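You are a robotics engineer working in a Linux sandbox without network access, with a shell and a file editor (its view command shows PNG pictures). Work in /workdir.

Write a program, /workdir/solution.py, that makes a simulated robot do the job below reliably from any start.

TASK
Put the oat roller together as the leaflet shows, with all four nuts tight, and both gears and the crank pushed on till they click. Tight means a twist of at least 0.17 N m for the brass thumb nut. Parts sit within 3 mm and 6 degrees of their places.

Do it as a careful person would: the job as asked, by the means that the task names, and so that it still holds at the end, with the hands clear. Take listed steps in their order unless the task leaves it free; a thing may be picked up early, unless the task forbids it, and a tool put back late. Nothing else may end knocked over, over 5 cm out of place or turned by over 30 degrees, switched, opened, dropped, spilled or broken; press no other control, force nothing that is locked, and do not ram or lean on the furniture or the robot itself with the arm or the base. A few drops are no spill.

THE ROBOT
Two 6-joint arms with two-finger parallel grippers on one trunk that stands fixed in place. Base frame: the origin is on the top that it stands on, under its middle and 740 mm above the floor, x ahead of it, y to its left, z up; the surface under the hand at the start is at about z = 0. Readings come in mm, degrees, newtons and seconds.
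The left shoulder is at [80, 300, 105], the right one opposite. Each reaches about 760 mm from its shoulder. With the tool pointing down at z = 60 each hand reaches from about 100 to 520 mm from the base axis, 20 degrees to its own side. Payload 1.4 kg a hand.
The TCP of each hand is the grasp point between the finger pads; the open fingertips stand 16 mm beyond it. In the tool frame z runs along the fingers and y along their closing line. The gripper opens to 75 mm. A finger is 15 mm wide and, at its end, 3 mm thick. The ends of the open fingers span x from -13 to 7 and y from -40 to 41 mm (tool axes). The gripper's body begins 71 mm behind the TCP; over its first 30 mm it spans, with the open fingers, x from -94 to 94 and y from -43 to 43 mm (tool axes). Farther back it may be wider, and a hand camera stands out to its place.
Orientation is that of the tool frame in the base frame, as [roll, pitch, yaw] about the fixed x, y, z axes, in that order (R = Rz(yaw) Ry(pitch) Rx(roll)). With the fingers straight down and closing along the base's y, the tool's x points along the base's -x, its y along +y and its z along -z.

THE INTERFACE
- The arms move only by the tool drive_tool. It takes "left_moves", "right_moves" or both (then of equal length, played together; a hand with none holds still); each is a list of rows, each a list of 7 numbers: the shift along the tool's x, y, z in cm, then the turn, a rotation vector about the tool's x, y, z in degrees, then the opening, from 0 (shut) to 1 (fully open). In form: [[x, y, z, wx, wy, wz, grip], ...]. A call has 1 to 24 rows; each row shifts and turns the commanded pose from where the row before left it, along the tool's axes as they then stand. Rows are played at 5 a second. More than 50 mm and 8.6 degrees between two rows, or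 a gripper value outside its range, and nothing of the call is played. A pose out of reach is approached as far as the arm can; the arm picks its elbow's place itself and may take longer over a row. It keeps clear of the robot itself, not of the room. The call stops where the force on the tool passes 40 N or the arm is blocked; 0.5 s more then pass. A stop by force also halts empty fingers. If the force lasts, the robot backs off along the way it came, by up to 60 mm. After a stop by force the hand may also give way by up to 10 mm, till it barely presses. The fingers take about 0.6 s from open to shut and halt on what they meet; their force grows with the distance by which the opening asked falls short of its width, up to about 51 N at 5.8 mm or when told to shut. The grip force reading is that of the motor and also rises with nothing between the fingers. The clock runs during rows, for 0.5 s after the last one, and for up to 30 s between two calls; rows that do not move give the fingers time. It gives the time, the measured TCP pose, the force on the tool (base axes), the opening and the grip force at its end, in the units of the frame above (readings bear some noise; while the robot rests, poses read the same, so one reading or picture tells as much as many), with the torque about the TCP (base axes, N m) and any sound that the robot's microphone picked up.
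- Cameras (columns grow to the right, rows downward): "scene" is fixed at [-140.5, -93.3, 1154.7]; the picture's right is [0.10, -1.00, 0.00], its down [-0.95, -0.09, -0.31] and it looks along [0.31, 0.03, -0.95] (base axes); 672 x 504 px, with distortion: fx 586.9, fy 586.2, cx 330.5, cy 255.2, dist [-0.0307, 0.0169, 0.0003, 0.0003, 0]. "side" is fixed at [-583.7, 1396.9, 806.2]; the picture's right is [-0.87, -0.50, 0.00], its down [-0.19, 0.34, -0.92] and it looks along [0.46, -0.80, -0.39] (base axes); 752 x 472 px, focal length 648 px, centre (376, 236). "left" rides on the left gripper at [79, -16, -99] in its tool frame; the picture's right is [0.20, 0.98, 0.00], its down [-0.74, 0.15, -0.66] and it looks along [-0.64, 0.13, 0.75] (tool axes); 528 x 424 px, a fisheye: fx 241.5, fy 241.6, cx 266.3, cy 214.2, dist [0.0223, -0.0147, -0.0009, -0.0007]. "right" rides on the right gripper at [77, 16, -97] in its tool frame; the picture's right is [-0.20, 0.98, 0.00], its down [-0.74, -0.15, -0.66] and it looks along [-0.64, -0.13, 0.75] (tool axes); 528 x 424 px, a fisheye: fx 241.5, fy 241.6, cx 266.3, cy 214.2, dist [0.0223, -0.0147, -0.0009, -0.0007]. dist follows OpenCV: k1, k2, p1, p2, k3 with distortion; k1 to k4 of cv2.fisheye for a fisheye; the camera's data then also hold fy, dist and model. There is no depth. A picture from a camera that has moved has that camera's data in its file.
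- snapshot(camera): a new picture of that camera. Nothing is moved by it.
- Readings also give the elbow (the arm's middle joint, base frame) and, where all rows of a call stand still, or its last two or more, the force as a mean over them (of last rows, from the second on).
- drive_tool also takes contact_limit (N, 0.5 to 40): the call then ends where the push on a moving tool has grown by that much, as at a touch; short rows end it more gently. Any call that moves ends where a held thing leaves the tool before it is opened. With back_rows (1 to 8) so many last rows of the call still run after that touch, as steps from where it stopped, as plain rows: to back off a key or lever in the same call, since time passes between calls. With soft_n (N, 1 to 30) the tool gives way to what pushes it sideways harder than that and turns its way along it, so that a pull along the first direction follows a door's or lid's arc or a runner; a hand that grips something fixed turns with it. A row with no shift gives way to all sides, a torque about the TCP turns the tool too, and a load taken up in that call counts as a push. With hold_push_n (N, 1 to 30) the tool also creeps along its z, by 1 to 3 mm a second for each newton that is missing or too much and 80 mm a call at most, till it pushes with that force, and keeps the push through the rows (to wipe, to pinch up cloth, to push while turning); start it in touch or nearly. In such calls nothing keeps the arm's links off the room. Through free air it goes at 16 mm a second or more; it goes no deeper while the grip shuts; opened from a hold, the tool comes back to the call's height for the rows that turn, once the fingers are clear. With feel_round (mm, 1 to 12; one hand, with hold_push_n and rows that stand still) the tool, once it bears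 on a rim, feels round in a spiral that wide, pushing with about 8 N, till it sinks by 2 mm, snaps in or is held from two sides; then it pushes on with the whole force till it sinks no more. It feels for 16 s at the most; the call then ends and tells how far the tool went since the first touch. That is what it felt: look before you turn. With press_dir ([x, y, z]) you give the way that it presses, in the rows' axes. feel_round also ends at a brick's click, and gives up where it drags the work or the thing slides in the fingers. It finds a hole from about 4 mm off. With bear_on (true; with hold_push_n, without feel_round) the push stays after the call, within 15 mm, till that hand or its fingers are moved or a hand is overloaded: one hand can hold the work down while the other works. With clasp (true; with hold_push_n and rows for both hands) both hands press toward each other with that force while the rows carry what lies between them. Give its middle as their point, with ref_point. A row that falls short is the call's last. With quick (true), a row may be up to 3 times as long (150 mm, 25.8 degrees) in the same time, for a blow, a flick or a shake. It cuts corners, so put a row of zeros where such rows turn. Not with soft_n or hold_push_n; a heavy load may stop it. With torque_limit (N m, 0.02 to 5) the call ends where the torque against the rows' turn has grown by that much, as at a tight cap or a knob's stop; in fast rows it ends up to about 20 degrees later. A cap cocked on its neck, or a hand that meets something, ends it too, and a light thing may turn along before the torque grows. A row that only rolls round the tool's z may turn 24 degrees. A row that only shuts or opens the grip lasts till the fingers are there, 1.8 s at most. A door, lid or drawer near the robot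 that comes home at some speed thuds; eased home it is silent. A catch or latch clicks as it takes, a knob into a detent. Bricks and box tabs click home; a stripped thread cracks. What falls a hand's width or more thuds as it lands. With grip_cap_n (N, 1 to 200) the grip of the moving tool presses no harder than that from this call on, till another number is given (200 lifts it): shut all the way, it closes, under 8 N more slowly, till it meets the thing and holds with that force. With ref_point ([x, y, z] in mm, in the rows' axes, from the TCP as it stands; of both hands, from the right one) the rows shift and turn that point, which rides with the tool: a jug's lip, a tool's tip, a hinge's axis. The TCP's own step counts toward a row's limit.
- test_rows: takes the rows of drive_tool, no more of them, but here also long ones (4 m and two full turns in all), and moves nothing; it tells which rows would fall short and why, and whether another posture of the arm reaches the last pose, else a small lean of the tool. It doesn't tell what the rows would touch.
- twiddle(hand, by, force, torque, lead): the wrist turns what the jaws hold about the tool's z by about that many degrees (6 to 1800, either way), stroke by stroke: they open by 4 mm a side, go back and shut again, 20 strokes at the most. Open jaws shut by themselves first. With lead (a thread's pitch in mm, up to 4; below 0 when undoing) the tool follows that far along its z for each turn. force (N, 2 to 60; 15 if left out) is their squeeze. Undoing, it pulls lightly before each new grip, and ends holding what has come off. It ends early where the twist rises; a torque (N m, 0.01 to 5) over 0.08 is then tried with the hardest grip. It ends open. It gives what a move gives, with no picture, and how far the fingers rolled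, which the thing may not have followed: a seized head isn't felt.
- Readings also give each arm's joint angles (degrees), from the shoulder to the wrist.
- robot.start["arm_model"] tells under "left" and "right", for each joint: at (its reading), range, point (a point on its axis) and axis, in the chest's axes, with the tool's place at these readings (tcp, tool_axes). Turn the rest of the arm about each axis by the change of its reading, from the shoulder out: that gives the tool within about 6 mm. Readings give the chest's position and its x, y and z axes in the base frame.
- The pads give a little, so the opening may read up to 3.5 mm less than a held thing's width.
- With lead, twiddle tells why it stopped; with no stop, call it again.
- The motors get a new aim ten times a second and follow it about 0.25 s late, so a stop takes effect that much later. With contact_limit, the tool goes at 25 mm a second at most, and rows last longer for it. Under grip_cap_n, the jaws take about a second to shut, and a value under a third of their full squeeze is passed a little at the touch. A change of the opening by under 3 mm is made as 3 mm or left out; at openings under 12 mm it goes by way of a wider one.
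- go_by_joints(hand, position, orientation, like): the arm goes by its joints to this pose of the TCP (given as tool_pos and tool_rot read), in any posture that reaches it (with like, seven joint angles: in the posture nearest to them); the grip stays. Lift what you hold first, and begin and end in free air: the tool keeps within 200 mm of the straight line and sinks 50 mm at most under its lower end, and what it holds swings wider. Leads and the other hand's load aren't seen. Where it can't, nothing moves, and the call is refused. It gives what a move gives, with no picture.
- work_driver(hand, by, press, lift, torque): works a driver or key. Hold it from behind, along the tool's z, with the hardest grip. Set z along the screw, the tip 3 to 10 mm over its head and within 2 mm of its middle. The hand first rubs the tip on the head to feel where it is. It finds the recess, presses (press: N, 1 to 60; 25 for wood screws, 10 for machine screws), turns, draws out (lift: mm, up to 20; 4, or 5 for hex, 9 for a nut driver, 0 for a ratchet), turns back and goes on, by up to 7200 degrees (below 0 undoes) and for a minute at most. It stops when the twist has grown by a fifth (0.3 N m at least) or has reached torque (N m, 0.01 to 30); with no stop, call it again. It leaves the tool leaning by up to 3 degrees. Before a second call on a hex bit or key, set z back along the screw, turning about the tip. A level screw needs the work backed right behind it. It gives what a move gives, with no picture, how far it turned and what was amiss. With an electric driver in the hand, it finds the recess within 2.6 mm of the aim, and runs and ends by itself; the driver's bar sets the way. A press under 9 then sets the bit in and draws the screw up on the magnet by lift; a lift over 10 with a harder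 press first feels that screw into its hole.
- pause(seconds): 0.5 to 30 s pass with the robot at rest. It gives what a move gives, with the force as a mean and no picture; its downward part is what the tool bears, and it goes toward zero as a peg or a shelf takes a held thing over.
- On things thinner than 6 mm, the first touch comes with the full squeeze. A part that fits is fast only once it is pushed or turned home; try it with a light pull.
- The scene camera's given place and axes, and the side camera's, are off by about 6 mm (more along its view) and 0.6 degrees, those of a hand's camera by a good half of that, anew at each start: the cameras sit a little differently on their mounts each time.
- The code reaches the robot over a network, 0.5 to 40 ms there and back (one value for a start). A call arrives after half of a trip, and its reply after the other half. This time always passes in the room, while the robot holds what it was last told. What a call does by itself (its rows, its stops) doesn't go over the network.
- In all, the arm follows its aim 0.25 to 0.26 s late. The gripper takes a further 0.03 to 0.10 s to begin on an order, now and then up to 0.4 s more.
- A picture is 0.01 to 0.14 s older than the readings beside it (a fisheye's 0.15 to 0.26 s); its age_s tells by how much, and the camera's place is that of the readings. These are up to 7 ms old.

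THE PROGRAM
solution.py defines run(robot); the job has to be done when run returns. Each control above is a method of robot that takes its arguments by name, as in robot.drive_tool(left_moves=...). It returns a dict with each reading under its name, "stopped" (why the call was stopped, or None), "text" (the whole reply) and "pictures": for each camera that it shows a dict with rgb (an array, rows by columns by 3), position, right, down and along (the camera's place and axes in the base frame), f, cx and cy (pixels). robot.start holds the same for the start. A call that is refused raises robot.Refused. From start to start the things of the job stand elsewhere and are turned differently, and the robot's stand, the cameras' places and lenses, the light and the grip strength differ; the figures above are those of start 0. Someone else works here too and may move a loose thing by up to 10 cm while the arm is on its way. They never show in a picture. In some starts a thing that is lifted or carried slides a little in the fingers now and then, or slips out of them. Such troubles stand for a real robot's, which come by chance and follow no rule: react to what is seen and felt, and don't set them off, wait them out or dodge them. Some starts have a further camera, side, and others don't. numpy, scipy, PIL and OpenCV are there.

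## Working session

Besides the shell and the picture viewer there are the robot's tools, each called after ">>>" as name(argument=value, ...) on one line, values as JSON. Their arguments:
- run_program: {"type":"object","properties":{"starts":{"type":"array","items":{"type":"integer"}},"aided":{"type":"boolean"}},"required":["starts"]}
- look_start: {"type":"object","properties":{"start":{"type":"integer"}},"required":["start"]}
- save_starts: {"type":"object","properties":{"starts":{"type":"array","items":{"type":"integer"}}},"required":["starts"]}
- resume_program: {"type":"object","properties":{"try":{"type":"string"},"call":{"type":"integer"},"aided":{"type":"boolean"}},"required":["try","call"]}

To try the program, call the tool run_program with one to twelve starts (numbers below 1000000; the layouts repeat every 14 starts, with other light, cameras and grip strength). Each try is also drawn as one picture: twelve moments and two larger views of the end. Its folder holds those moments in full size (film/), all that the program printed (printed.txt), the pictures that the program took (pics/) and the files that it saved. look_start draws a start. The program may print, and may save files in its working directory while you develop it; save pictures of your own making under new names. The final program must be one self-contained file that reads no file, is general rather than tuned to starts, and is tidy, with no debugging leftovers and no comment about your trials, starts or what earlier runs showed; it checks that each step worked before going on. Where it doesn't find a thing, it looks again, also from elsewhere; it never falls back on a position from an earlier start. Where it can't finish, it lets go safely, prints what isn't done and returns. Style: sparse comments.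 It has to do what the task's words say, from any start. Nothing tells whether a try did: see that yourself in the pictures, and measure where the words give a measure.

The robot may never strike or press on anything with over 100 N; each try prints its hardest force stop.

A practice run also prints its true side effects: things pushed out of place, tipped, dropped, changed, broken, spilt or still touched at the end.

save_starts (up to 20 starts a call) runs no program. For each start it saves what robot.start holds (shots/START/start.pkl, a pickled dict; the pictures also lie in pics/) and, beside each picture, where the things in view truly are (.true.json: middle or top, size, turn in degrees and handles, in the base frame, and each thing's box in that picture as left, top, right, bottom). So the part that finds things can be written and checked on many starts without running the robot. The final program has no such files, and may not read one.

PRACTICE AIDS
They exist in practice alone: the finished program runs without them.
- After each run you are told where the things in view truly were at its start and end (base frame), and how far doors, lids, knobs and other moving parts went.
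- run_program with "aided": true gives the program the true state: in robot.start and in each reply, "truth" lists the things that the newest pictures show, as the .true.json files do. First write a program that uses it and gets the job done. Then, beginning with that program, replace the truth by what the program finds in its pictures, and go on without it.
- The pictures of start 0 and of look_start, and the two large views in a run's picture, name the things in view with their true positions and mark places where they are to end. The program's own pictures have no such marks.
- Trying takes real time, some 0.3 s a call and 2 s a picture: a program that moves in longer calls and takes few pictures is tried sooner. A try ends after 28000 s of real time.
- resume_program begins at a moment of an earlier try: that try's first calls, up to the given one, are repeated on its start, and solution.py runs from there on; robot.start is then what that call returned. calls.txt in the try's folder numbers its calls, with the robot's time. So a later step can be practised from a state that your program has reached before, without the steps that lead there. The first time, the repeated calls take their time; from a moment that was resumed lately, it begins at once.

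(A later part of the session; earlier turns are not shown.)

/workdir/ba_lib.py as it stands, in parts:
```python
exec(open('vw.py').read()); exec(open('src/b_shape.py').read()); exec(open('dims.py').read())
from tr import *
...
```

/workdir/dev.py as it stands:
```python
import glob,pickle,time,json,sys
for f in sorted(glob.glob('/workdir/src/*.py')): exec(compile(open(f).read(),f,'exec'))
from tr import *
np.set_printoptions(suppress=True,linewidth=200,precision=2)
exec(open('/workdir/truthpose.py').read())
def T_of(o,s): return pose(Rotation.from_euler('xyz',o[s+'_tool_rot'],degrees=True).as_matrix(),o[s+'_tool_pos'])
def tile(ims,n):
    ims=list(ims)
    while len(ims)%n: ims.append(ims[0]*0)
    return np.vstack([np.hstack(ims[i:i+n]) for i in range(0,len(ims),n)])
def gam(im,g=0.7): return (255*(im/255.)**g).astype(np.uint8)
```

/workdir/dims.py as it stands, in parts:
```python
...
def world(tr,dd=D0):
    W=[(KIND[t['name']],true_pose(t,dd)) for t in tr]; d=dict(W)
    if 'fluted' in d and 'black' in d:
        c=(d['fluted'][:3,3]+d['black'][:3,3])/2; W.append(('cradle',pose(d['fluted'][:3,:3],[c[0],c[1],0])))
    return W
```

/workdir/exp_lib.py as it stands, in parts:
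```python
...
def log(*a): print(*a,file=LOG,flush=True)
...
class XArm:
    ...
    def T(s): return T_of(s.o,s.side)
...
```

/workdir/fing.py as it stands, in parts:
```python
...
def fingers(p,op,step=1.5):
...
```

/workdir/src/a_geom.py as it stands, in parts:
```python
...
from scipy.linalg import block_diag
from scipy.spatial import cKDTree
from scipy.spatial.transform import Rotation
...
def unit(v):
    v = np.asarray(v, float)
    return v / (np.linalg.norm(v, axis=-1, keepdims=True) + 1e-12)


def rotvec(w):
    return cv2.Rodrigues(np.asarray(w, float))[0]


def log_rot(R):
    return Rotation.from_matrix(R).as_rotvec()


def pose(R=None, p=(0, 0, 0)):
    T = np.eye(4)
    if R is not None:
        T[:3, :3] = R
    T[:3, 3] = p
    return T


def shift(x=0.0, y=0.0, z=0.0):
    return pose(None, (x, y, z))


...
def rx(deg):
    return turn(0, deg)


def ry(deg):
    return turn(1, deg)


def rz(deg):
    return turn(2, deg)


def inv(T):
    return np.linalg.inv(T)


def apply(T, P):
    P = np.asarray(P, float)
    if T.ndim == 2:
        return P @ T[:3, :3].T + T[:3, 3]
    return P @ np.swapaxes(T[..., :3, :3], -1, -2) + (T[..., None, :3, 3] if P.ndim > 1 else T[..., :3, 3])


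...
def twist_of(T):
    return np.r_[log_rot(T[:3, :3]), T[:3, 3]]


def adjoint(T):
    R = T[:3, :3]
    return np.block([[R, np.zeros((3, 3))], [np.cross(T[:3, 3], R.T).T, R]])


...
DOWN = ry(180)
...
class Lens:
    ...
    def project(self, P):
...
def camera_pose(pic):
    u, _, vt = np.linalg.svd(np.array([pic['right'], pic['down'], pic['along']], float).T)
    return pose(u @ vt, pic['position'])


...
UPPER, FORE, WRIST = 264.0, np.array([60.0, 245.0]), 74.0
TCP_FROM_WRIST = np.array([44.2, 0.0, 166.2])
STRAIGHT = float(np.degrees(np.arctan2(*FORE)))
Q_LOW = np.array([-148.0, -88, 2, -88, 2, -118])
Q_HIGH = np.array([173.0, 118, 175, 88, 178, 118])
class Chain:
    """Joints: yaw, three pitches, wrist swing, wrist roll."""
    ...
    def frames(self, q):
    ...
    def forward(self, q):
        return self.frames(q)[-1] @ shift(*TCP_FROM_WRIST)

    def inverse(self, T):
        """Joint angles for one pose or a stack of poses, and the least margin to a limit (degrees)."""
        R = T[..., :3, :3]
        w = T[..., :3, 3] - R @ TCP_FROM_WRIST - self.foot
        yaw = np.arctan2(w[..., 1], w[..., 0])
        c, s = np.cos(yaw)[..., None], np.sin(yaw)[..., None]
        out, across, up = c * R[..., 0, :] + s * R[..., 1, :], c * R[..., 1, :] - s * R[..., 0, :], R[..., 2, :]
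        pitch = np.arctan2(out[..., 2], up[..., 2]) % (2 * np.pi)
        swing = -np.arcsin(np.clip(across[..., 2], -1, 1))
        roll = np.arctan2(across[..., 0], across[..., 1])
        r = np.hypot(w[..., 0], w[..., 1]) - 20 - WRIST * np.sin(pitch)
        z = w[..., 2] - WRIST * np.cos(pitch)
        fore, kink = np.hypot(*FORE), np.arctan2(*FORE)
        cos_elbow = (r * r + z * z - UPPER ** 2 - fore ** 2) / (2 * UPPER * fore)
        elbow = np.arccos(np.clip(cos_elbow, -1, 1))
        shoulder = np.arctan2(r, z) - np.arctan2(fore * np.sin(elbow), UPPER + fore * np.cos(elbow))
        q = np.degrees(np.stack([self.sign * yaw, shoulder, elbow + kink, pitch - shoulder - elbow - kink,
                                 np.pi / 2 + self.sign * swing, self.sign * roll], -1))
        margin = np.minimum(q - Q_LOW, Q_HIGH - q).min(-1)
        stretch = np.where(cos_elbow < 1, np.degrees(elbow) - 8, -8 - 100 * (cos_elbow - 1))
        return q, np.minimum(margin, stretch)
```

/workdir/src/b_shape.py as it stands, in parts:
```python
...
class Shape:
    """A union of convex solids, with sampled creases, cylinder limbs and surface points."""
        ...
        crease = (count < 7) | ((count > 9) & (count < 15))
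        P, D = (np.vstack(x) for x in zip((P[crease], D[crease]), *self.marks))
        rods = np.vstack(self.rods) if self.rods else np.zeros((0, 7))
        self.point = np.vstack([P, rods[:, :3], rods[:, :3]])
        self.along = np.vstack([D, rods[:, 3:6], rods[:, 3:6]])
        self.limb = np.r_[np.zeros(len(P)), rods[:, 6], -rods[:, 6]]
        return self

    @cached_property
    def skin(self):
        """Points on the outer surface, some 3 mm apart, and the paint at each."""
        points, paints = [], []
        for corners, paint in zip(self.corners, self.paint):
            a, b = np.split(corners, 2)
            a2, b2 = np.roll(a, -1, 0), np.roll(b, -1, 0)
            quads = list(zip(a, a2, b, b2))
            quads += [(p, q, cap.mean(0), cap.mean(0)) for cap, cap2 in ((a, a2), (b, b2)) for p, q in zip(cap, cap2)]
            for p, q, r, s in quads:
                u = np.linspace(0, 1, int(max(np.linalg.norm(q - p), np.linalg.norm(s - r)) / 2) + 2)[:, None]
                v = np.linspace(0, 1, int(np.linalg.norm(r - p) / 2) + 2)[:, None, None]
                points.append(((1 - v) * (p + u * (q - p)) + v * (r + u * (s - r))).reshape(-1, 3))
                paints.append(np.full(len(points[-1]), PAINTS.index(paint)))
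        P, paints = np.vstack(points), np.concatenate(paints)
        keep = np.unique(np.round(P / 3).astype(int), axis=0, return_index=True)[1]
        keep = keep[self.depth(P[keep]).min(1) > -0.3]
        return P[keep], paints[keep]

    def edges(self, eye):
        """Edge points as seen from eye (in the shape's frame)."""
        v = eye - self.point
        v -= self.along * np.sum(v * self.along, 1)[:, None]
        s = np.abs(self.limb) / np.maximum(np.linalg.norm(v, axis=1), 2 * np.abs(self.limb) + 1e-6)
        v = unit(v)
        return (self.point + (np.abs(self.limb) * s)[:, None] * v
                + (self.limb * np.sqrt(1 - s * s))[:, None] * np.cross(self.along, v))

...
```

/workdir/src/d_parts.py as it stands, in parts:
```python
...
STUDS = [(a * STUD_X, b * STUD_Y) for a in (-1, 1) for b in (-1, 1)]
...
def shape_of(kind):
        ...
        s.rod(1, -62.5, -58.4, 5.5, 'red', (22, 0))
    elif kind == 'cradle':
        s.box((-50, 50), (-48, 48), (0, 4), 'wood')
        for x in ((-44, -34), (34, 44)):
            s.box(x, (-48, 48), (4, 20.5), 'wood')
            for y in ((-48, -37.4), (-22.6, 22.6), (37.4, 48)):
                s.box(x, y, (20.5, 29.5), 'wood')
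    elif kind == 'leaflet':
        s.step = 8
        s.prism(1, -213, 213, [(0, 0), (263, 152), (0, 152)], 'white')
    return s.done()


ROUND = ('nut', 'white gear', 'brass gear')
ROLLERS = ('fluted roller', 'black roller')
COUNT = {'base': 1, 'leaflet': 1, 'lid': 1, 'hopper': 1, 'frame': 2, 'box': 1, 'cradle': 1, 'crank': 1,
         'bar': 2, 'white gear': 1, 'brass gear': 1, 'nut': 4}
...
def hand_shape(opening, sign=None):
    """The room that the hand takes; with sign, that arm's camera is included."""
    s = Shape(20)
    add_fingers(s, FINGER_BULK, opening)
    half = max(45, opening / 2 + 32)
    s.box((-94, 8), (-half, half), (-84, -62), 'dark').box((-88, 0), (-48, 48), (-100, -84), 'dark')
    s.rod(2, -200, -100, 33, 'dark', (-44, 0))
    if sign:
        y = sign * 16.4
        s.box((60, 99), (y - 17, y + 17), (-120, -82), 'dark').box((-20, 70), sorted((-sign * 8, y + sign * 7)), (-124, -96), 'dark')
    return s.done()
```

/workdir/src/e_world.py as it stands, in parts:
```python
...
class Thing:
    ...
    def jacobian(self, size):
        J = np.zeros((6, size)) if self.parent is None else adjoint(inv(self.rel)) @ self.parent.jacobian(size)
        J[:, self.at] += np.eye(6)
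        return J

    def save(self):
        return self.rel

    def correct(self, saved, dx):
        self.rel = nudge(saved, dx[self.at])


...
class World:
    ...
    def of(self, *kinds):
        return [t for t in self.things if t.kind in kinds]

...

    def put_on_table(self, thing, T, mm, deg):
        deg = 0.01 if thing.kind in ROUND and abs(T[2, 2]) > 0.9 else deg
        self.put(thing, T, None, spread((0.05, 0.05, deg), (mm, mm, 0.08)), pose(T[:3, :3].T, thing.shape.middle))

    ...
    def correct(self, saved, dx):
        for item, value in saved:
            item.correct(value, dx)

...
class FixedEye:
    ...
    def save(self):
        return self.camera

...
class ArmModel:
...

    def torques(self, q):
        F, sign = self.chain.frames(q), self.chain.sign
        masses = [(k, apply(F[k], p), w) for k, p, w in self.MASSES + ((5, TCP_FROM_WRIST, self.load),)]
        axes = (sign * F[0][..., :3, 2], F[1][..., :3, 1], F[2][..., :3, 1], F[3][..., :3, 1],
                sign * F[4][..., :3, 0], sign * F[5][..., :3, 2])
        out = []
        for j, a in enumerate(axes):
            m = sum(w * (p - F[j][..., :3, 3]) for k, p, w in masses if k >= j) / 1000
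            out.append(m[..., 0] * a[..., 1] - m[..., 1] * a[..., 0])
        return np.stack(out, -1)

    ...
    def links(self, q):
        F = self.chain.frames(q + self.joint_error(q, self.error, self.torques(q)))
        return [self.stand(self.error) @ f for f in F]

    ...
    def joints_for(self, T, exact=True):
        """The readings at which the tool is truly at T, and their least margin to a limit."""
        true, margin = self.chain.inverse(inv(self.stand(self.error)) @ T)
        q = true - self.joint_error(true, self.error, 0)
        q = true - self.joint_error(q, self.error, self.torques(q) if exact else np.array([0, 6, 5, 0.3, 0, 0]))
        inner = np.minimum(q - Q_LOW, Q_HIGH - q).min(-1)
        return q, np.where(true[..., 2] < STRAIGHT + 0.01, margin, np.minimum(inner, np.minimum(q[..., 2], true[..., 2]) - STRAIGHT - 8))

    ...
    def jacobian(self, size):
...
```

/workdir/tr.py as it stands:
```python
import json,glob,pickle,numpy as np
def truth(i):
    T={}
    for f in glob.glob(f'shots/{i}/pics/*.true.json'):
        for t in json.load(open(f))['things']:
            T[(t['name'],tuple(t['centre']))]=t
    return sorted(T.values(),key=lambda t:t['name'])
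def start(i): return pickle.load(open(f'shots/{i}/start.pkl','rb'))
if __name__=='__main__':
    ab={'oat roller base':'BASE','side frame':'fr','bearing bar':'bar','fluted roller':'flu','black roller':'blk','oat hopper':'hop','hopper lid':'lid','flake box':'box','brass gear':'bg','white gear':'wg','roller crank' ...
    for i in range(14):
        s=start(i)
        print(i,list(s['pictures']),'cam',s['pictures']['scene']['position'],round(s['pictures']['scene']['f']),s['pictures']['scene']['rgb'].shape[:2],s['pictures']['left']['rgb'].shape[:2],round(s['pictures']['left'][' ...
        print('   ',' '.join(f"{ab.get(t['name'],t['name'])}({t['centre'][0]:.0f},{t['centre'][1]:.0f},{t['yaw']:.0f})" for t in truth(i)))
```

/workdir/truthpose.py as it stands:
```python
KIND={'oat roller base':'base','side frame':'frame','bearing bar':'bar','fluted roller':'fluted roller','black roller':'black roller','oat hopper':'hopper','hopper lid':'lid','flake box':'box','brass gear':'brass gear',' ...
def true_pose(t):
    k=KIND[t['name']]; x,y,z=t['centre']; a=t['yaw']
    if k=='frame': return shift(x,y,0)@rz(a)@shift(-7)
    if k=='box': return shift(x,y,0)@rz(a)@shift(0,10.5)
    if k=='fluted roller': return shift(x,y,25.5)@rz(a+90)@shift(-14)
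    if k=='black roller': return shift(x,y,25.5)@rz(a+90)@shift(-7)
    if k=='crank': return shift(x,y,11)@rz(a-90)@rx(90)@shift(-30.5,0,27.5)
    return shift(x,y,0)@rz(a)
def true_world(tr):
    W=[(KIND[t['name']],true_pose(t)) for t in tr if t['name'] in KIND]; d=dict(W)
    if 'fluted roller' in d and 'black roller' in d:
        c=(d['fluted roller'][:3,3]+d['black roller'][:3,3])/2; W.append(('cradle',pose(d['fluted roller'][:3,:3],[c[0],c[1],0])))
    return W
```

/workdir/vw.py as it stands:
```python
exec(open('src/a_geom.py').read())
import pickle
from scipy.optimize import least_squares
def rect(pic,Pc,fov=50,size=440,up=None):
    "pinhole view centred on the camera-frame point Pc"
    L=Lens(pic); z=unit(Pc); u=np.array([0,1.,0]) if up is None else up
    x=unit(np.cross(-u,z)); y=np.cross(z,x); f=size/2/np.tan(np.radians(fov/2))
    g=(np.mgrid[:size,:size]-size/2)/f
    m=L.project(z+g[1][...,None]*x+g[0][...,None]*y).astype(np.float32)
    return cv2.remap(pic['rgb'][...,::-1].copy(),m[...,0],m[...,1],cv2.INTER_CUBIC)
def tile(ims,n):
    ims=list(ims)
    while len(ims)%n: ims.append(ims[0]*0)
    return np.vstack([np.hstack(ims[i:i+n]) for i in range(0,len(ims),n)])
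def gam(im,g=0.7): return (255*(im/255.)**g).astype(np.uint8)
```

```bash
cd /workdir; cat > t2.py <<'E'
exec(open('dev.py').read())
import re
c=Chain('right'); X=[];Y=[]
for l in open('runs/004_start0/log.txt').read().split('\n')[-25:]:
    if not l.startswith('right'): continue
    v=[np.array([float(x) for x in m.replace(',',' ').split()]) for m in re.findall(r'\[([^\]]+)\]',l)[:5]]
    C=shift(*v[0])@rz(40)@DOWN; T=pose(rotvec(np.radians(v[2]))@C[:3,:3],v[0]+v[1])
    q=c.inverse(T)[0]; D6=c.forward(q+1e-3*np.eye(6))
    Jv=(D6[:,:3,3]-T[:3,3])/1e-3*57.3/1000; Jw=np.array([log_rot(r[:3,:3]@T[:3,:3].T) for r in D6])/1e-3*57.3
    X.append(q-c.inverse(C)[0]); Y.append(Jv@v[3]+Jw@v[4]); print(X[-1],Y[-1])
X=np.radians(X);Y=np.array(Y); print((X*Y).sum(0)/(X*X).sum(0))
E
python3 t2.py
```

```text
[ 0.27 -0.12 -0.22  0.26  0.21  0.17] [-0.03 -0.   -0.15 -0.11  0.03  0.04]
[ 0.14 -0.4  -0.05  0.22  0.19  0.14] [ 0.23 -0.13 -0.27 -0.13 -0.17  0.05]
[-0.16 -0.28  0.09  0.13  0.7  -0.56] [-0.95  0.05  0.    0.03  0.02 -0.19]
[-0.04 -0.22  0.05  0.13 -0.22 -0.34] [-0.43  0.12  0.41  0.25 -0.28 -0.01]
[ 0.02 -0.12 -0.02  0.16 -0.78  0.22] [ 0.3  -0.13 -0.15  0.05 -0.29  0.03]
[ 0.18 -0.11 -0.03  0.18 -1.56  0.98] [ 1.47 -0.1  -0.1  -0.02 -0.45  0.22]
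[ 0.39 -0.06 -0.06  0.19 -2.34  1.79] [ 1.99 -0.14  0.01 -0.03 -0.69  0.35]
[ 0.47  0.03 -0.11  0.29 -3.32  2.46] [ 2.58 -0.1   0.32  0.23 -0.88  0.48]
[ 0.65 -0.04 -0.01  0.24 -4.04  3.15] [ 3.12  0.13  0.1  -0.05 -1.16  0.65]
[ 0.64 -0.05  0.03  0.34 -5.1   3.43] [ 3.73 -0.48  0.02 -0.01 -1.28  0.68]
[ 0.59  0.17  0.53 -0.34 -3.74  2.88] [ 2.72  2.41  3.54  0.49 -0.97  0.48]
[ 0.37  0.56  0.71 -1.05 -1.76  1.76] [ 1.49  4.66  5.71  0.47 -0.51  0.34]
[ 0.25  0.49  1.02 -2.15 -0.9   1.26] [ 0.96  5.93  6.67  0.18 -0.23  0.24]
[ 0.09  0.65  0.96 -2.56 -0.31  0.89] [ 0.66  6.28  6.47 -0.35  0.05  0.17]
[ 0.18  0.77  0.74 -2.64  0.31  0.88] [ 0.51  6.47  6.89 -0.17  0.2   0.11]
[ 0.16  0.84  0.64 -2.75  0.64  0.75] [ 0.49  6.55  6.85 -0.29  0.25  0.09]
[ 0.09  0.77  1.03 -3.17  0.84  0.58] [ 0.32  6.57  6.54 -0.66  0.33  0.14]
[-0.02  0.85  1.01 -3.5   1.5   0.36] [ 0.45  6.79  6.93 -0.5   0.33  0.1 ]
[-0.13  0.85  1.13 -4.02  2.5   0.02] [ 0.04  7.03  7.06 -0.64  0.63  0.09]
[-0.46 -0.34 -0.58 -2.99  4.82 -2.53] [-3.91 -2.29 -3.41 -0.86  0.8  -0.51]
[ 0.09 -0.37  0.12 -0.17  0.28 -0.21] [ 0.04 -0.01  0.14  0.12 -0.    0.03]
[-0.25 -0.16 -0.04  0.01  0.25 -0.45] [ 0.05  0.4   0.8   0.29 -0.05  0.07]
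[283.85 440.11 398.32   7.72  14.02  11.01]
```

```bash
cd /workdir
cat > t2.py <<'E'
exec(open('dev.py').read())
def balls(side,q):
    F=Chain(side).frames(q); out=[]
    for k,a,b,r,n in ((0,(0,0,-70),(20,0,0),45,3),(1,(0,0,40),(0,0,220),38,5),(1,(0,0,264),(0,0,264),52,1),(2,(-50,0,20),(-60,0,245),38,6),(3,(0,0,0),(0,0,74),48,3),(5,(0,0,20),(0,0,60),40,2)):
        out+=[(apply(F[k],p),r) for p in np.linspace(a,b,n)]
    return out
ims=[]
for i,cam in ((0,'side'),(7,'scene'),(1,'side'),(6,'side'),(5,'scene'),(9,'side')):
    s=start(i); pic=s['pictures'][cam]; L=Lens(pic); I=inv(camera_pose(pic)); im=cv2.resize(pic['rgb'][...,2::-1].copy(),None,fx=1.5,fy=1.5)
    B=[]
    for side in('left','right'):
        q=Chain(side).inverse(T_of(s,side))[0]; B+=balls(side,q)
        for p in L.project(apply(I@T_of(s,side),hand_shape(75,Chain(side).sign).hull)): cv2.circle(im,tuple((p*1.5).astype(int).tolist()),1,(0,255,255),-1)
    B+=[(p,25) for p in np.linspace((0,0,70),(-150,0,560),8)]+[(p,25) for p in np.linspace((-150,0,560),(-150,0,760),4)]+[((0,0,20),45)]
    for p,r in B:
        c=apply(I,p); u=L.project(c)*1.5; cv2.circle(im,(int(u[0]),int(u[1])),int(r*L.fx/c[2]*1.5),(0,0,255),1)
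    o=np.zeros((756,1128,3),np.uint8); o[:im.shape[0],:im.shape[1]]=im; ims.append(o[:700,100:1000])
cv2.imwrite('v/a.png',tile(ims,2))
E
rm v/a.png; python3 t2.py
```

```text
(no output)
```

View /workdir/v/a.png

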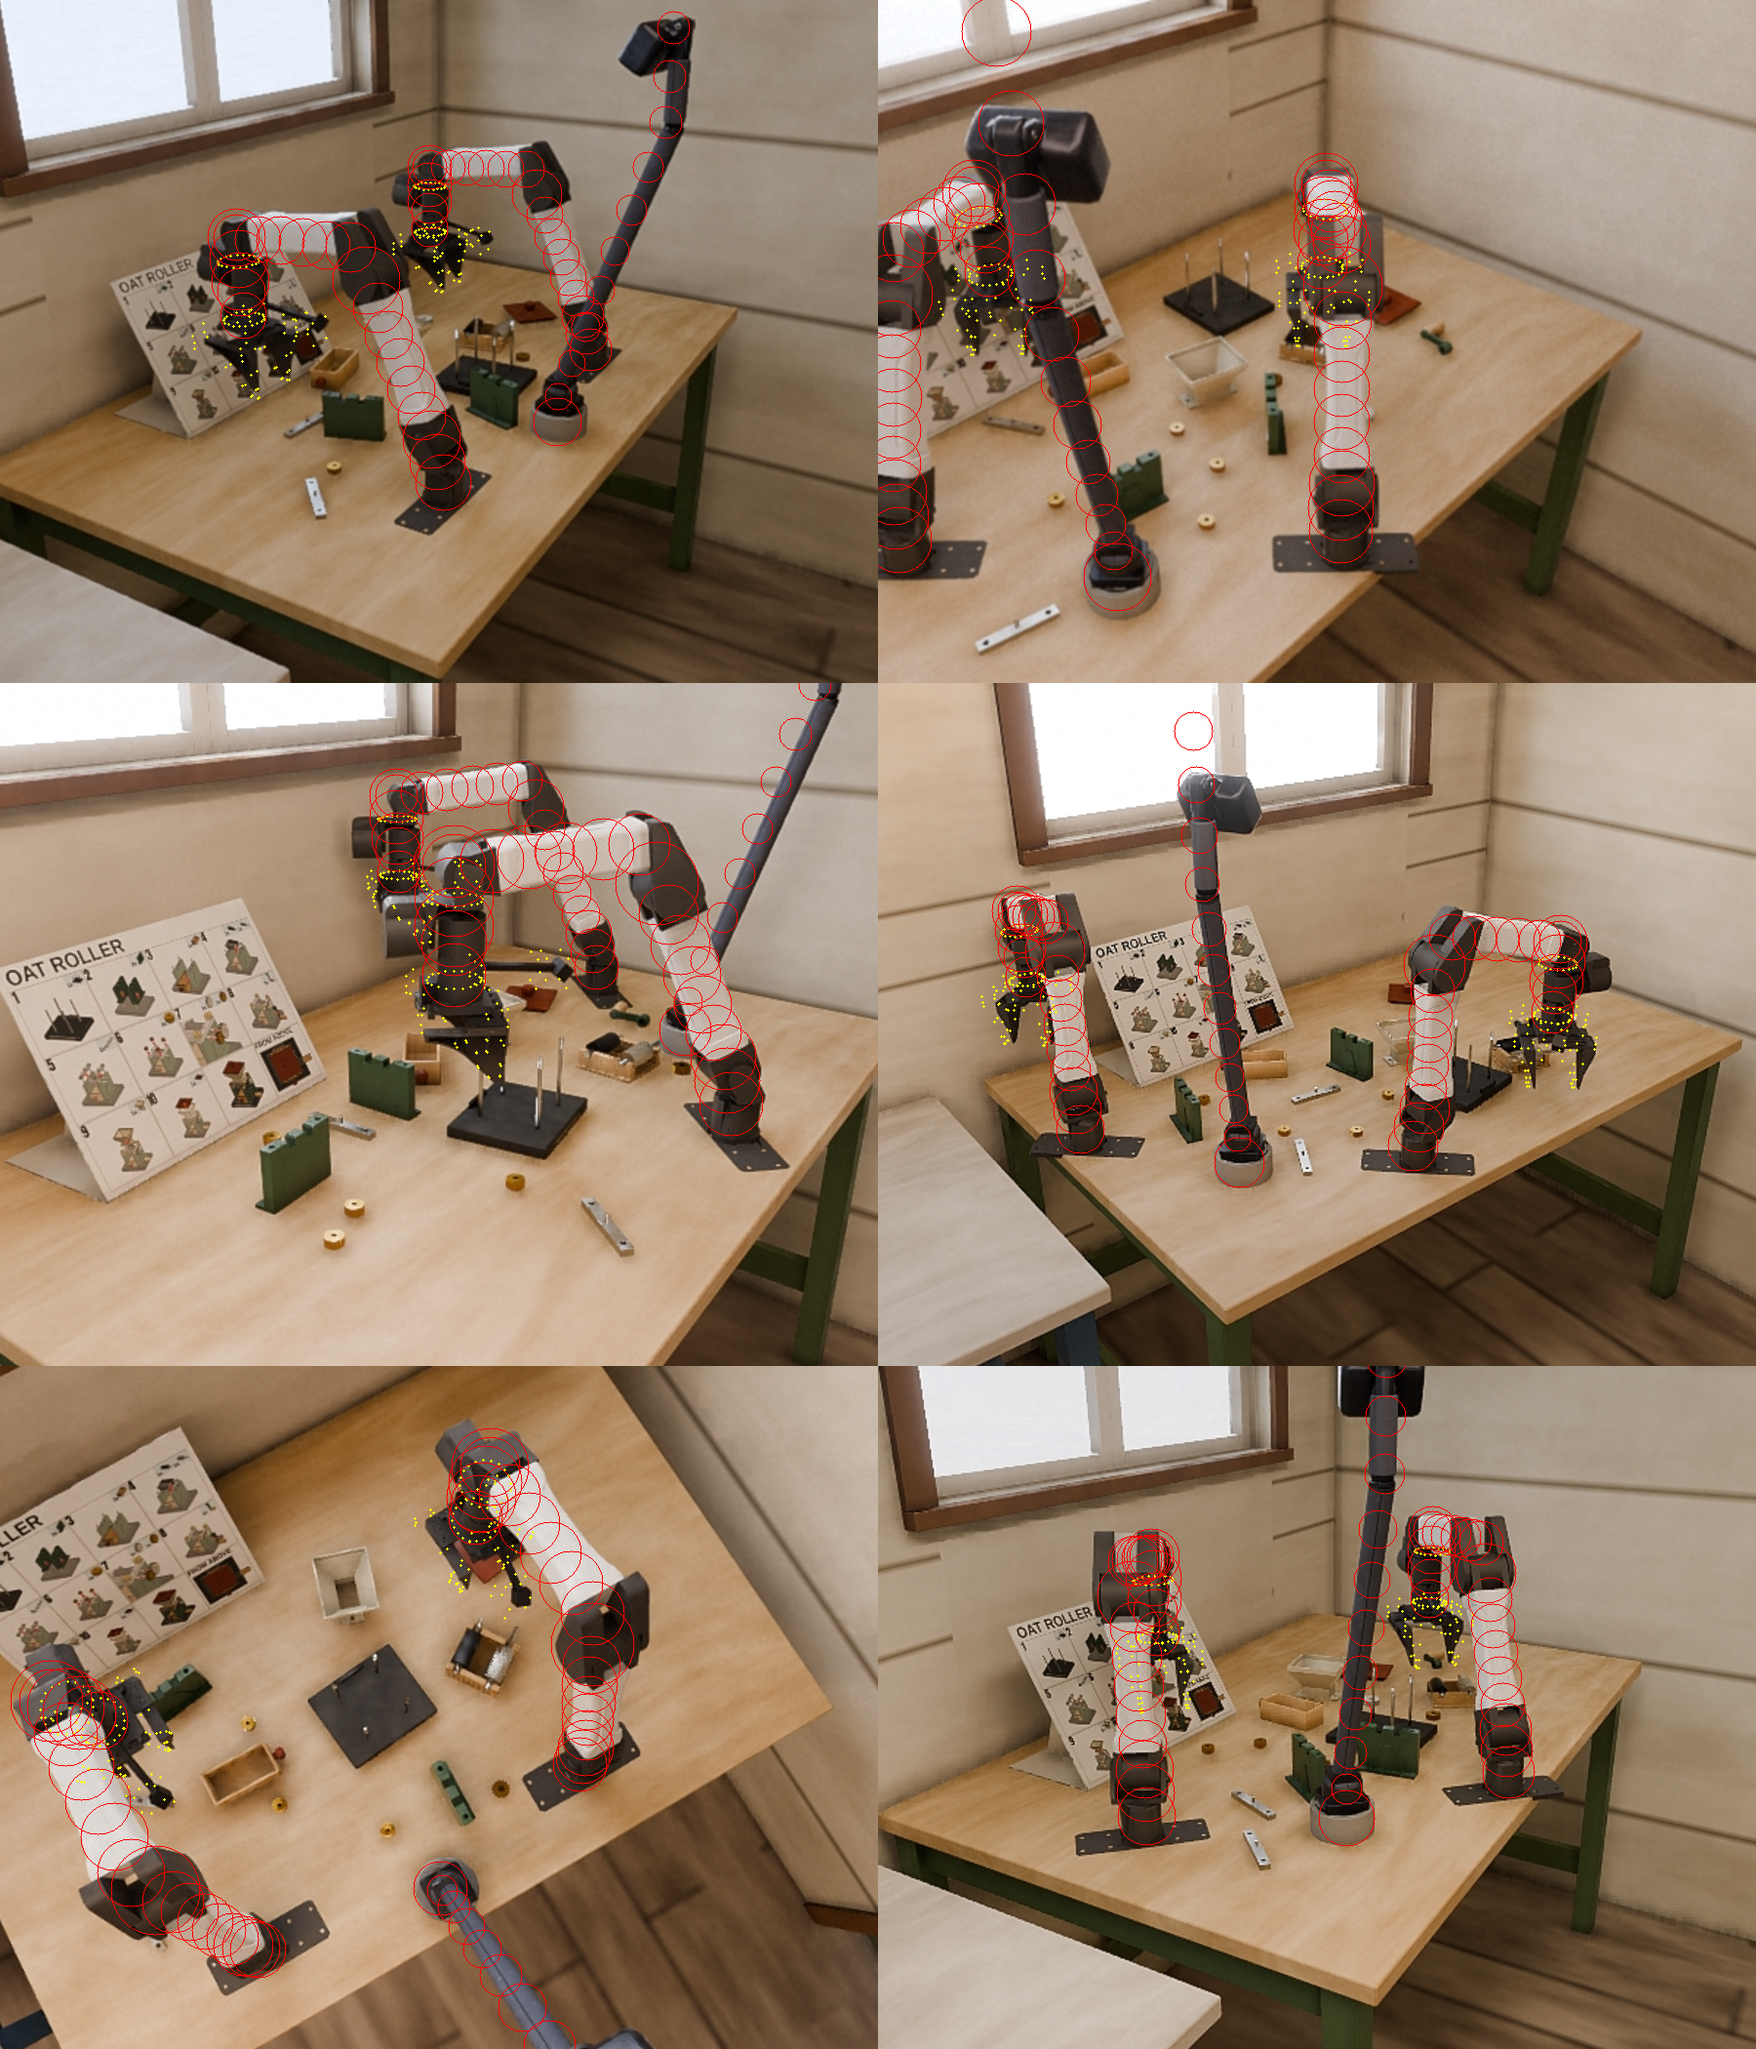

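```bash
cd /workdir; cat > t2.py <<'E'
exec(open('dev.py').read()); exec(open('vw.py').read())
S=pickle.load(open('runs/003_start0/shots.pkl','rb'))
ims=[]
tr={ (t['name'],tuple(t['centre'])):t for x in S for t in x['truth']}
def near(name,pic):
    C=camera_pose(pic); c=min((np.array(t['centre'],float) for t in tr.values() if t['name']==name),key=lambda c:-unit(apply(inv(C),c))[2]); return apply(inv(C),c)
for i,n,f in ((15,'side frame',50),(17,'side frame',50),(19,'side frame',50),(21,'brass thumb nut',24),(36,'fluted roller',55),(38,'fluted roller',55),(52,'roller crank',50),(54,'roller crank',50),(33,'white gear',28),(58,'brass gear',28),(48,'hopper lid',65),(43,'oat roller base',70)):
    ims.append(gam(rect(S[i]['pic'],near(n,S[i]['pic']),f,400)))
cv2.imwrite('v/a.png',tile(ims,4))
E
rm v/a.png; python3 t2.py
```

```text
(no output)
```

View /workdir/v/a.png

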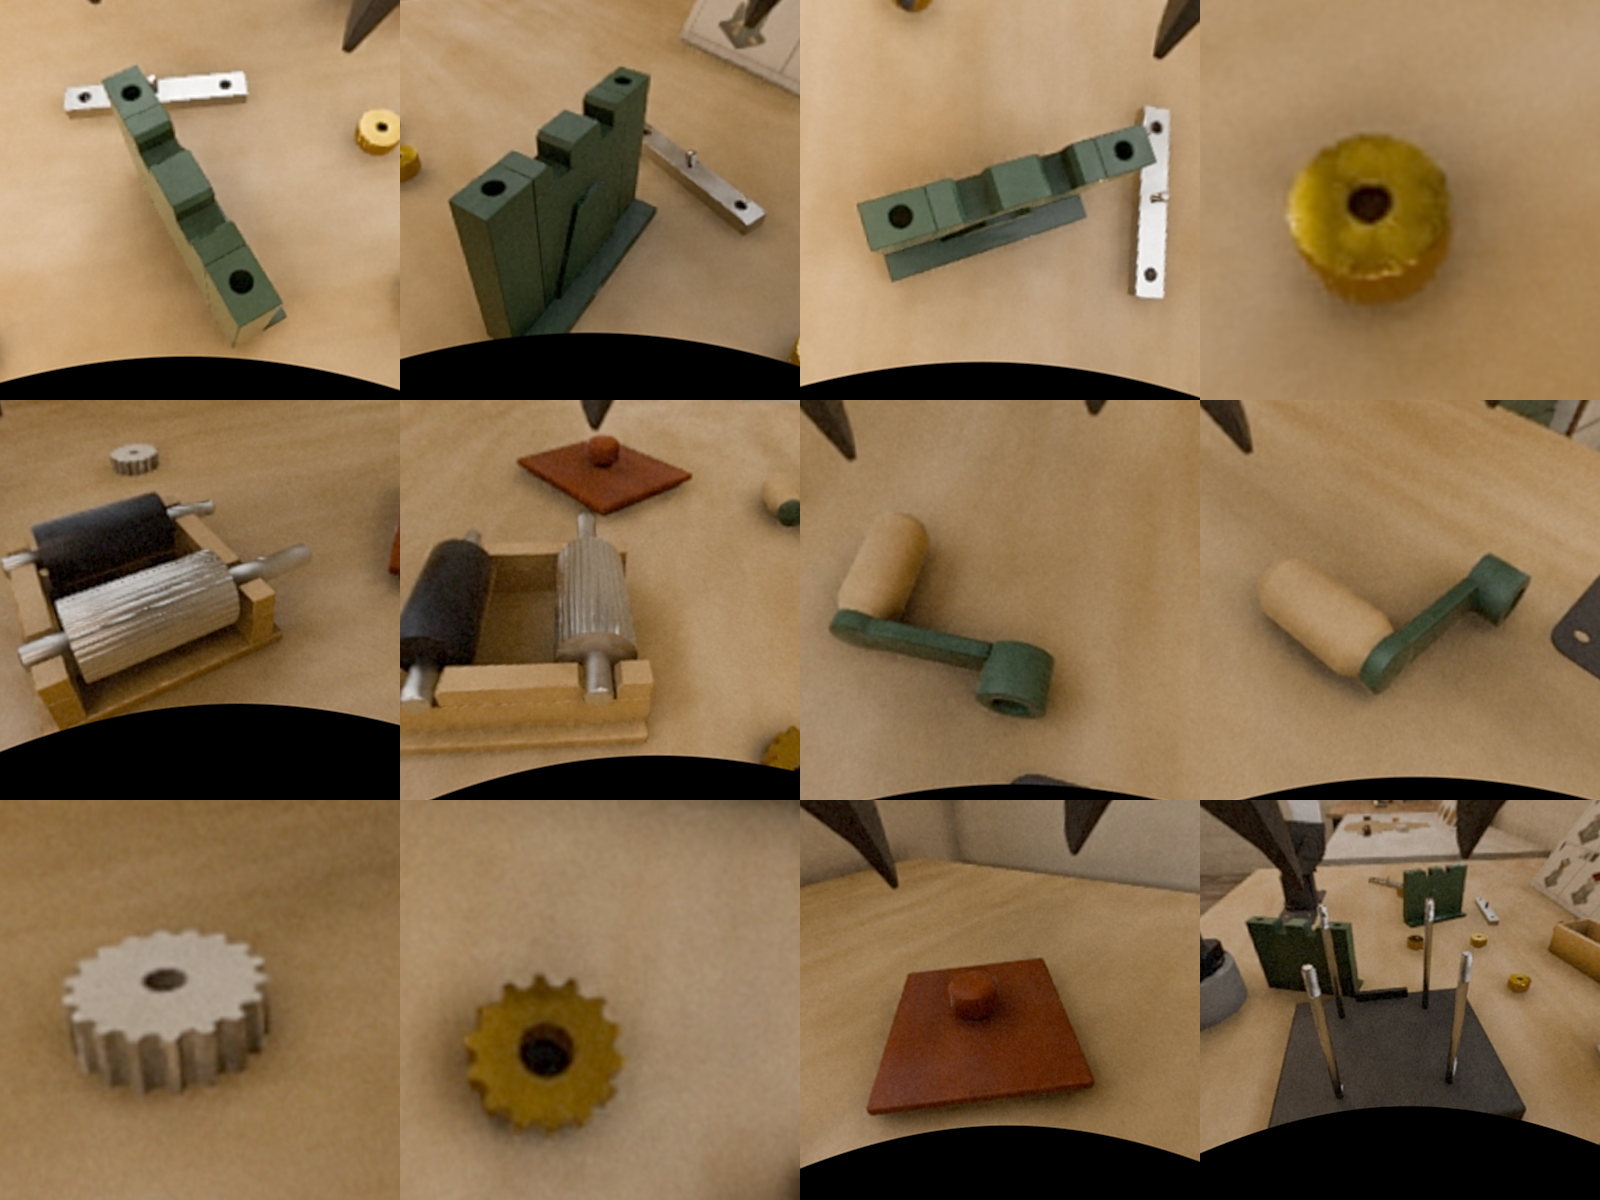

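```bash
cd /workdir; python3 - <<'E'
import re
p='src/b_shape.py'; s=open(p).read()
s=s.replace('''        """Points on the outer surface, some 3 mm apart, and the paint at each."""
        points, paints = [], []
''','''        """Points on the outer surface, and the paint at each."""
        points, paints, pitch = [], [], max(2.0, self.step / 3)
''').replace("np.linalg.norm(s - r)) / 2) + 2)","np.linalg.norm(s - r)) / pitch) + 2)").replace("int(np.linalg.norm(r - p) / 2) + 2)","int(np.linalg.norm(r - p) / pitch) + 2)").replace("np.round(P / 3).astype(int)","np.round(P / (1.5 * pitch)).astype(int)")
s=s.replace('''    def edges(self, eye):''','''    @cached_property
    def balls(self):
        """Spheres (x, y, z, radius) that cover the surface."""
        P = self.skin[0]
        cell = np.unique(np.round(P / 24).astype(int), axis=0, return_inverse=True)[1].ravel()
        groups = [P[cell == k] for k in range(cell.max() + 1)]
        centres = [(g.min(0) + g.max(0)) / 2 for g in groups]
        return np.array([[*c, np.linalg.norm(g - c, axis=1).max()] for c, g in zip(centres, groups)])

    def edges(self, eye):''')
open(p,'w').write(s)
p='src/d_parts.py'; s=open(p).read()
s=s.replace("s.step = 8","s.step = 24").replace("s = Shape(20)","s = Shape(12)")
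open(p,'w').write(s)
p='src/e_world.py'; s=open(p).read()
s=s.replace('''    def put_on_table(self''','''    def hand_over(self, thing, parent):
        """Lets a thing ride on another parent from now on."""
        J, T = thing.jacobian(len(self.P)), thing.pose
        thing.parent, thing.rel = parent, T if parent is None else inv(parent.pose) @ T
        if parent is not None:
            J = J - adjoint(inv(thing.rel)) @ parent.jacobian(len(self.P))
        self.P[thing.at, :] = J @ self.P
        self.P[:, thing.at] = self.P @ J.T

    def pin(self, thing, rel, sd, axes=None):
        """Takes in that a thing must be at rel on its parent, to within sd."""
        A = np.eye(6) if axes is None else adjoint(axes)
        S = self.P[thing.at, thing.at] + A @ np.diag(np.square(sd)) @ A.T
        gain = self.P[:, thing.at] @ inv(S)
        self.correct([(x, x.save()) for x in self.things + self.eyes], gain @ twist_of(inv(thing.rel) @ rel))
        self.P -= gain @ S @ gain.T

    def put_on_table(self''')
s=s.replace('''    def torques(self, q):
        F, sign = self.chain.frames(q), self.chain.sign
        masses = [(k, apply(F[k], p), w) for k, p, w in self.MASSES + ((5, TCP_FROM_WRIST, self.load),)]
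        axes = (sign * F[0][..., :3, 2], F[1][..., :3, 1], F[2][..., :3, 1], F[3][..., :3, 1],
                sign * F[4][..., :3, 0], sign * F[5][..., :3, 2])
        out = []
        for j, a in enumerate(axes):
''','''    def torques(self, q):
        F = self.chain.frames(q)
        masses = [(k, apply(F[k], p), w) for k, p, w in self.MASSES + ((5, TCP_FROM_WRIST, self.load),)]
        out = []
        for j, a in enumerate(self.chain.axes(F)):
''')
open(p,'w').write(s)
p='src/a_geom.py'; s=open(p).read()
s=s.replace('''    def inverse(self, T):''','''    def axes(self, F):
        return [s * f[..., :3, k] for f, k, s in zip(F, (2, 1, 1, 1, 0, 2), (self.sign, 1, 1, 1, self.sign, self.sign))]

    def effort(self, q, point, force):
        """Joint torques (N m) that put a force (base axes) on a point given in the tool frame."""
        F = self.frames(q)
        p = apply(F[-1], TCP_FROM_WRIST + point)
        return np.stack([np.sum(a * np.cross(p - f[..., :3, 3], force), -1) for f, a in zip(F, self.axes(F))], -1) / 1000

    def inverse(self, T):''')
open(p,'w').write(s)
E
cat > src/g_plan.py <<'E'


# ---------------------------------------------------------------- keeping clear

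def beads(a, b, radius, count):
    return np.c_[np.linspace(a, b, count), np.full(count, radius)]


LINK_BALLS = ((1, beads((0, 0, 130), (0, 0, 225), 38, 3)), (2, beads((0, 0, 0), (-50, 0, 10), 52, 2)),
              (2, beads((-60, 0, 50), (-60, 0, 245), 38, 6)), (3, beads((0, 0, 0), (0, 0, 74), 42, 3)),
              (3, beads((-55, 0, 74), (-55, 0, 74), 42, 1)))
FIXED_BALLS = np.vstack([beads((0, 0, 5), (0, 0, 25), 48, 2), beads((0, 0, 65), (0, 0, 65), 38, 1),
                         beads((0, 0, 75), (-165, 0, 600), 28, 22), beads((-70, 0, 560), (-110, 0, 780), 80, 4)]
                        + [beads((60, y, 10), (75, y, 110), 52, 4) for y in (-300, 300)])
FOOT_PLATES = np.array([(x, s * y, 4) for s in (-1, 1) for x in range(22, 103, 8) for y in range(200, 401, 8)], float)


def arm_balls(arm, q, hand=True):
    """Centres (..., n, 3) and radii (n) of the spheres round an arm and what it holds."""
    F = arm.links(q)
    sets = [(F[k], balls) for k, balls in LINK_BALLS]
    if hand:
        tool = F[5] @ shift(*TCP_FROM_WRIST)
        sets.append((tool, hand_shape(5 * int(np.ceil(arm.grip / 5)), arm.chain.sign).balls))
        sets += [(tool @ t.rel, t.shape.balls) for t in arm.world.things if t.parent is arm]
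    return np.concatenate([apply(T, b[:, :3]) for T, b in sets], -2), np.concatenate([b[:, 3] for _, b in sets])


class Room:
    """Everything that one arm must keep clear of. `extra` holds (shape, pose) pairs that are not there yet."""

    def __init__(self, arm, skip=(), extra=(), alone=False):
        self.arm, world = arm, arm.world
        solids = [(t.shape, t.pose) for t in world.things if t not in skip and not t.lost and t.parent is not arm]
        P = np.vstack([FOOT_PLATES] + [apply(T, shape.skin[0]) for shape, T in solids + list(extra)])
        self.points = P[P[:, 2] > 2]
        self.tree = cKDTree(self.points)
        others = [] if alone else [np.column_stack(arm_balls(h, h.q)) for h in world.hands if h is not arm]
        self.balls = np.vstack([FIXED_BALLS] + [b + [0, 0, 0, 12] for b in others])
        self.walls = [inv(t.pose)[0] - [0, 0, 0, 230] for t in world.of('leaflet')]

    def ball_gaps(self, q, hand=True):
        C, r = arm_balls(self.arm, q, hand)
        d = np.minimum(self.tree.query(C, distance_upper_bound=75)[0], C[..., 2])
        for wall in self.walls:
            d = np.minimum(d, -(C @ wall[:3] + wall[3]))
        flat = C.reshape(-1, 3)
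        near = self.balls[cKDTree(flat).query(self.balls[:, :3])[0] < self.balls[:, 3] + 75]
        if len(near):
            d = np.minimum(d, (cdist(flat, near[:, :3]) - near[:, 3]).min(1).reshape(d.shape))
        for k in range(4):
            d[..., 13:] = np.minimum(d[..., 13:], np.linalg.norm(C[..., 13:, :] - C[..., k, None, :], axis=-1) - r[k] - 8)
        return np.minimum(d - r, 20)

    def hand_gap(self, T, opening):
        """The least room (mm) round the hand at T; its body counts as nearer than its fingers."""
        shape, I = hand_shape(round(opening), self.arm.chain.sign), inv(T)
        extra = np.where(np.arange(len(shape.solids)) < 6, 0.0, 4.0)
        corners = apply(T, shape.hull)
        gaps = [corners[:, 2].min() - 4 * (shape.hull[corners[:, 2].argmin(), 2] < -20), 12.0]
        P = apply(I, self.points[np.all((self.points > corners.min(0) - 14) & (self.points < corners.max(0) + 14), 1)])
        P = P[np.all((P > shape.hull.min(0) - 14) & (P < shape.hull.max(0) + 14), 1)]
        if len(P):
            gaps.append((shape.depth(P) - extra).min())
        own = np.column_stack(arm_balls(self.arm, self.arm.joints_for(T, False)[0], False))[:4]
        balls, covers = np.vstack([self.balls, own]), shape.balls
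        gaps.append((cdist(apply(I, balls[:, :3]), covers[:, :3]) - balls[:, 3:] - covers[:, 3]).min())
        gaps += [-(corners @ wall[:3] + wall[3]).max() for wall in self.walls]
        return min(gaps)

    def crowding(self, poses, opening, least=1.0):
        """A cost for passing through these tool poses; infinite if something is in the way."""
        room = 12.0
        for T in poses:
            room = min(room, self.hand_gap(T, opening))
            if room < least:
                return np.inf
        room = min(room, self.ball_gaps(self.arm.joints_for(poses, False)[0], False).min())
        return 4 / (room + 1) - 0.3 if room >= least else np.inf

    def best(self, paths, costs, opening, least=1.0, patience=60):
        """Of some paths (n, k, 4, 4) of the tool, the cheapest one that can be followed: (cost, index)."""
        costs = costs + strain(self.arm, paths).max(1)
        found = (np.inf, None)
        for i in np.argsort(costs)[:patience]:
            if costs[i] >= found[0] - 0.1:
                break
            cost = costs[i] + self.crowding(paths[i], opening, least)
            if cost < found[0]:
                found = (cost, i)
        return found

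    def raised(self, q, lift, pull):
        """The posture q with the wrist lifted and drawn toward a middle distance."""
        foot = self.arm.chain.foot
        w = self.arm.chain.frames(q)[3][:3, 3] - foot
        r = w[0] * np.cos(np.radians(q[0])) + w[1] * np.sin(np.radians(self.arm.chain.sign * q[0])) - 20
        w = np.array([r + pull * (210 - r), w[2] + lift])
        d, fore = np.clip(np.linalg.norm(w), 150, 505), np.hypot(*FORE)
        elbow = np.arccos((d * d - UPPER ** 2 - fore ** 2) / (2 * UPPER * fore))
        shoulder = np.degrees(np.arctan2(*w) - np.arctan2(fore * np.sin(elbow), UPPER + fore * np.cos(elbow)))
        elbow = np.degrees(elbow) + STRAIGHT
        return np.clip([q[0], shoulder, elbow, q[1:4].sum() - shoulder - elbow, q[4], q[5]], Q_LOW + 4, Q_HIGH - 4)

    def route(self, a, b):
        """Joint waypoints from a to b that keep clear, or None."""
        ends = self.ball_gaps(np.array([a, b]))
        places = arm_balls(self.arm, np.array([a, b]))[0]

        def shortfall(Q):
            C = arm_balls(self.arm, Q)[0]
            need = np.min([gaps - 1.5 + 0.15 * np.linalg.norm(C - c, axis=-1) for gaps, c in zip(ends, places)], 0)
            return np.max(np.minimum(need, 16) - self.ball_gaps(Q))

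        def clear(p, q):
            key = p.tobytes() + q.tobytes()
            if key not in tried:
                Q = np.linspace(p, q, int(span(p, q) / 14) + 2)
                tried[key] = all(shortfall(part) <= 0 for part in (Q[2::5], Q) if len(part))
            return tried[key]

        def span(p, q):
            return np.abs(p - q) @ [6.5, 6, 5, 3.5, 2.5, 1.8]

        tried, rng = {}, np.random.default_rng(0)
        ups = [[q] + [self.raised(q, lift, pull) for lift in (40, 90, 150, 230) for pull in (0, 0.35, 1)] for q in (a, b)]
        ways = [[a, p, q, b] for p in ups[0] for q in ups[1]]
        for _ in range(150):
            p, q = (up[rng.integers(len(up))] for up in ups)
            between = p + rng.random(6) * (q - p)
            between[3:] += rng.normal(size=3) * 25
            ways.append([a, p, self.raised(between, rng.uniform(0, 150), rng.random()), q, b])
        for way in sorted(ways, key=lambda w: sum(map(span, w, w[1:])) + 1000 * len(w)):
            if all(clear(*leg) for leg in sorted(zip(way, way[1:]), key=lambda leg: span(*leg))):
                return np.array(way)
        return None


def strain(arm, poses):
    """A cost for tool poses near the joints' limits; infinite beyond them."""
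    margin = arm.joints_for(poses, False)[1]
    return np.where(margin > 2.5, 8 / np.maximum(margin, 2.5), np.inf)


# ---------------------------------------------------------------- ways to hold things

class Grip:
    def __init__(self, tool, centre, width, cost):
        self.tool, self.centre, self.width, self.cost = tool, np.array(centre, float), width, cost

    def opening(self, spare):
        return max(self.width + 2 * spare, 13)


def grips(centre, closing, width, leans, depth, cost=0.0, flips=(0, 180)):
    """Grips from above (along the thing's -z), the contact `depth` beyond the TCP."""
    anchor = pose(np.array([np.cross(closing, (0, 0, -1)), closing, (0, 0, -1)]).T, centre)
    return [Grip(anchor @ rz(flip) @ ry(lean) @ shift(z=-depth), centre, width, cost + (lean / 55) ** 2)
            for flip in flips for lean in leans]


@lru_cache(None)
def grips_of(kind):
    X, Y, leans = (1, 0, 0), (0, 1, 0), (-55, -47, -40, -30, -15, 0, 15, 30, 45)
    out = []
    if kind == 'frame':
        for y in (-36, -18, 0, 18, 36):
            out += grips((0, y, 68), X, 15.8, leans, 7, abs(y) / 30)
    elif kind == 'box':
        out = grips((0, -70.5, 22), X, 18.8, leans, 7)
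    elif kind in ROLLERS:
        for x, (depth, cost) in product((-8, 0, 8), ((8, 0), (12.5, 0.6))):
            out += grips((x, 0, 0), Y, 31, leans, depth, cost + abs(x) / 30)
    elif kind == 'bar':
        for y in (-46, -41, 41, 46):
            out += grips((0, y, 6.5), X, 16, leans[3:-1], 12) + grips((0, y, 8), X, 16, leans, 13.5, 0.5)
    elif kind == 'nut':
        out = grips((0, 0, 9.5), X, 23.5, leans[3:-1], 10, 0, (0,)) + grips((0, 0, 11), X, 23.5, leans, 13, 0.3, (0,))
    elif kind in ROUND:
        width = 35 if kind == 'white gear' else 27.5
        out = grips((0, 0, 7.5), X, width, leans[3:-1], 12, 0, (0,)) + grips((0, 0, 9), X, width, leans, 13.5, 0.3, (0,))
    elif kind == 'crank':
        lying = [grips((14, -z, 0), X, 6, leans, 10, z / 50) for z in (24, 32)] + [grips((40, -55, 0), Y, 22, leans, 9, 1)]
        for g, side in product(sum(lying, []), (90, -90)):
            turned = rx(90) if side > 0 else rx(90) @ ry(180) @ shift(-2 * g.centre[0])
            out.append(Grip(turned @ g.tool, apply(turned, g.centre), g.width, g.cost))
    elif kind == 'hopper':
        for k in (-20, 0, 20):
            out += grips((k, 44.5, 71.5), Y, 3, leans, 11.5, abs(k) / 30) + grips((52.5, k, 71.5), X, 3, leans, 11.5, 0.2 + abs(k) / 30)
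    elif kind == 'lid':
        for az in range(0, 180, 15):
            out += grips((0, 0, 24), rz(az)[:3, 0], 25, leans, 8, 0, (0,))
    elif kind == 'base':
        for at, az in product(STUDS, range(0, 360, 30)):
            out += grips((*at, 100), rz(az)[:3, 0], 5.8, (-60, -45, -30, -15, 0), 2, 0, (0,))
    own = shape_of(kind).skin[0]
    return [g for g in out if hand_shape(round(g.width + 1.6)).depth(apply(inv(g.tool), own)).min() > 0.1]


@lru_cache(None)
def symmetries(kind):
    if kind in ROLLERS:
        return rx(np.arange(0, 360, 10.0))
    return rz(np.arange(0, 360, 15.0 if kind in ROUND else 180.0 if kind in ('bar', 'hopper', 'lid') else 360.0))
E
sed -i 's/^from scipy.spatial import cKDTree/from scipy.spatial import cKDTree\nfrom scipy.spatial.distance import cdist/' src/a_geom.py
cat > t2.py <<'E'
exec(open('dev.py').read())
for k in list(COUNT)+list(ROLLERS):
    t0=time.time()
    if k in('leaflet','cradle'): print(k,len(shape_of(k).skin[0])); continue
    print(k,len(shape_of(k).skin[0]),len(shape_of(k).balls),len(grips_of(k)),'%.1f'%(time.time()-t0))
print(len(hand_shape(40,1.).balls),hand_shape(40,1.).balls[:,3].mean())
E
python3 t2.py
```

```text
base 7927 142 240 1.2
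leaflet 2526
lid 4089 30 108 0.3
hopper 5322 62 73 0.5
frame 3212 25 88 0.3
box 4396 40 8 0.1
cradle 3918
crank 923 12 62 0.1
bar 719 6 112 0.1
white gear 378 9 14 0.0
brass gear 274 5 14 0.0
nut 194 2 14 0.0
fluted roller 972 18 108 0.2
black roller 941 17 108 0.1
134 13.382073445894207
```

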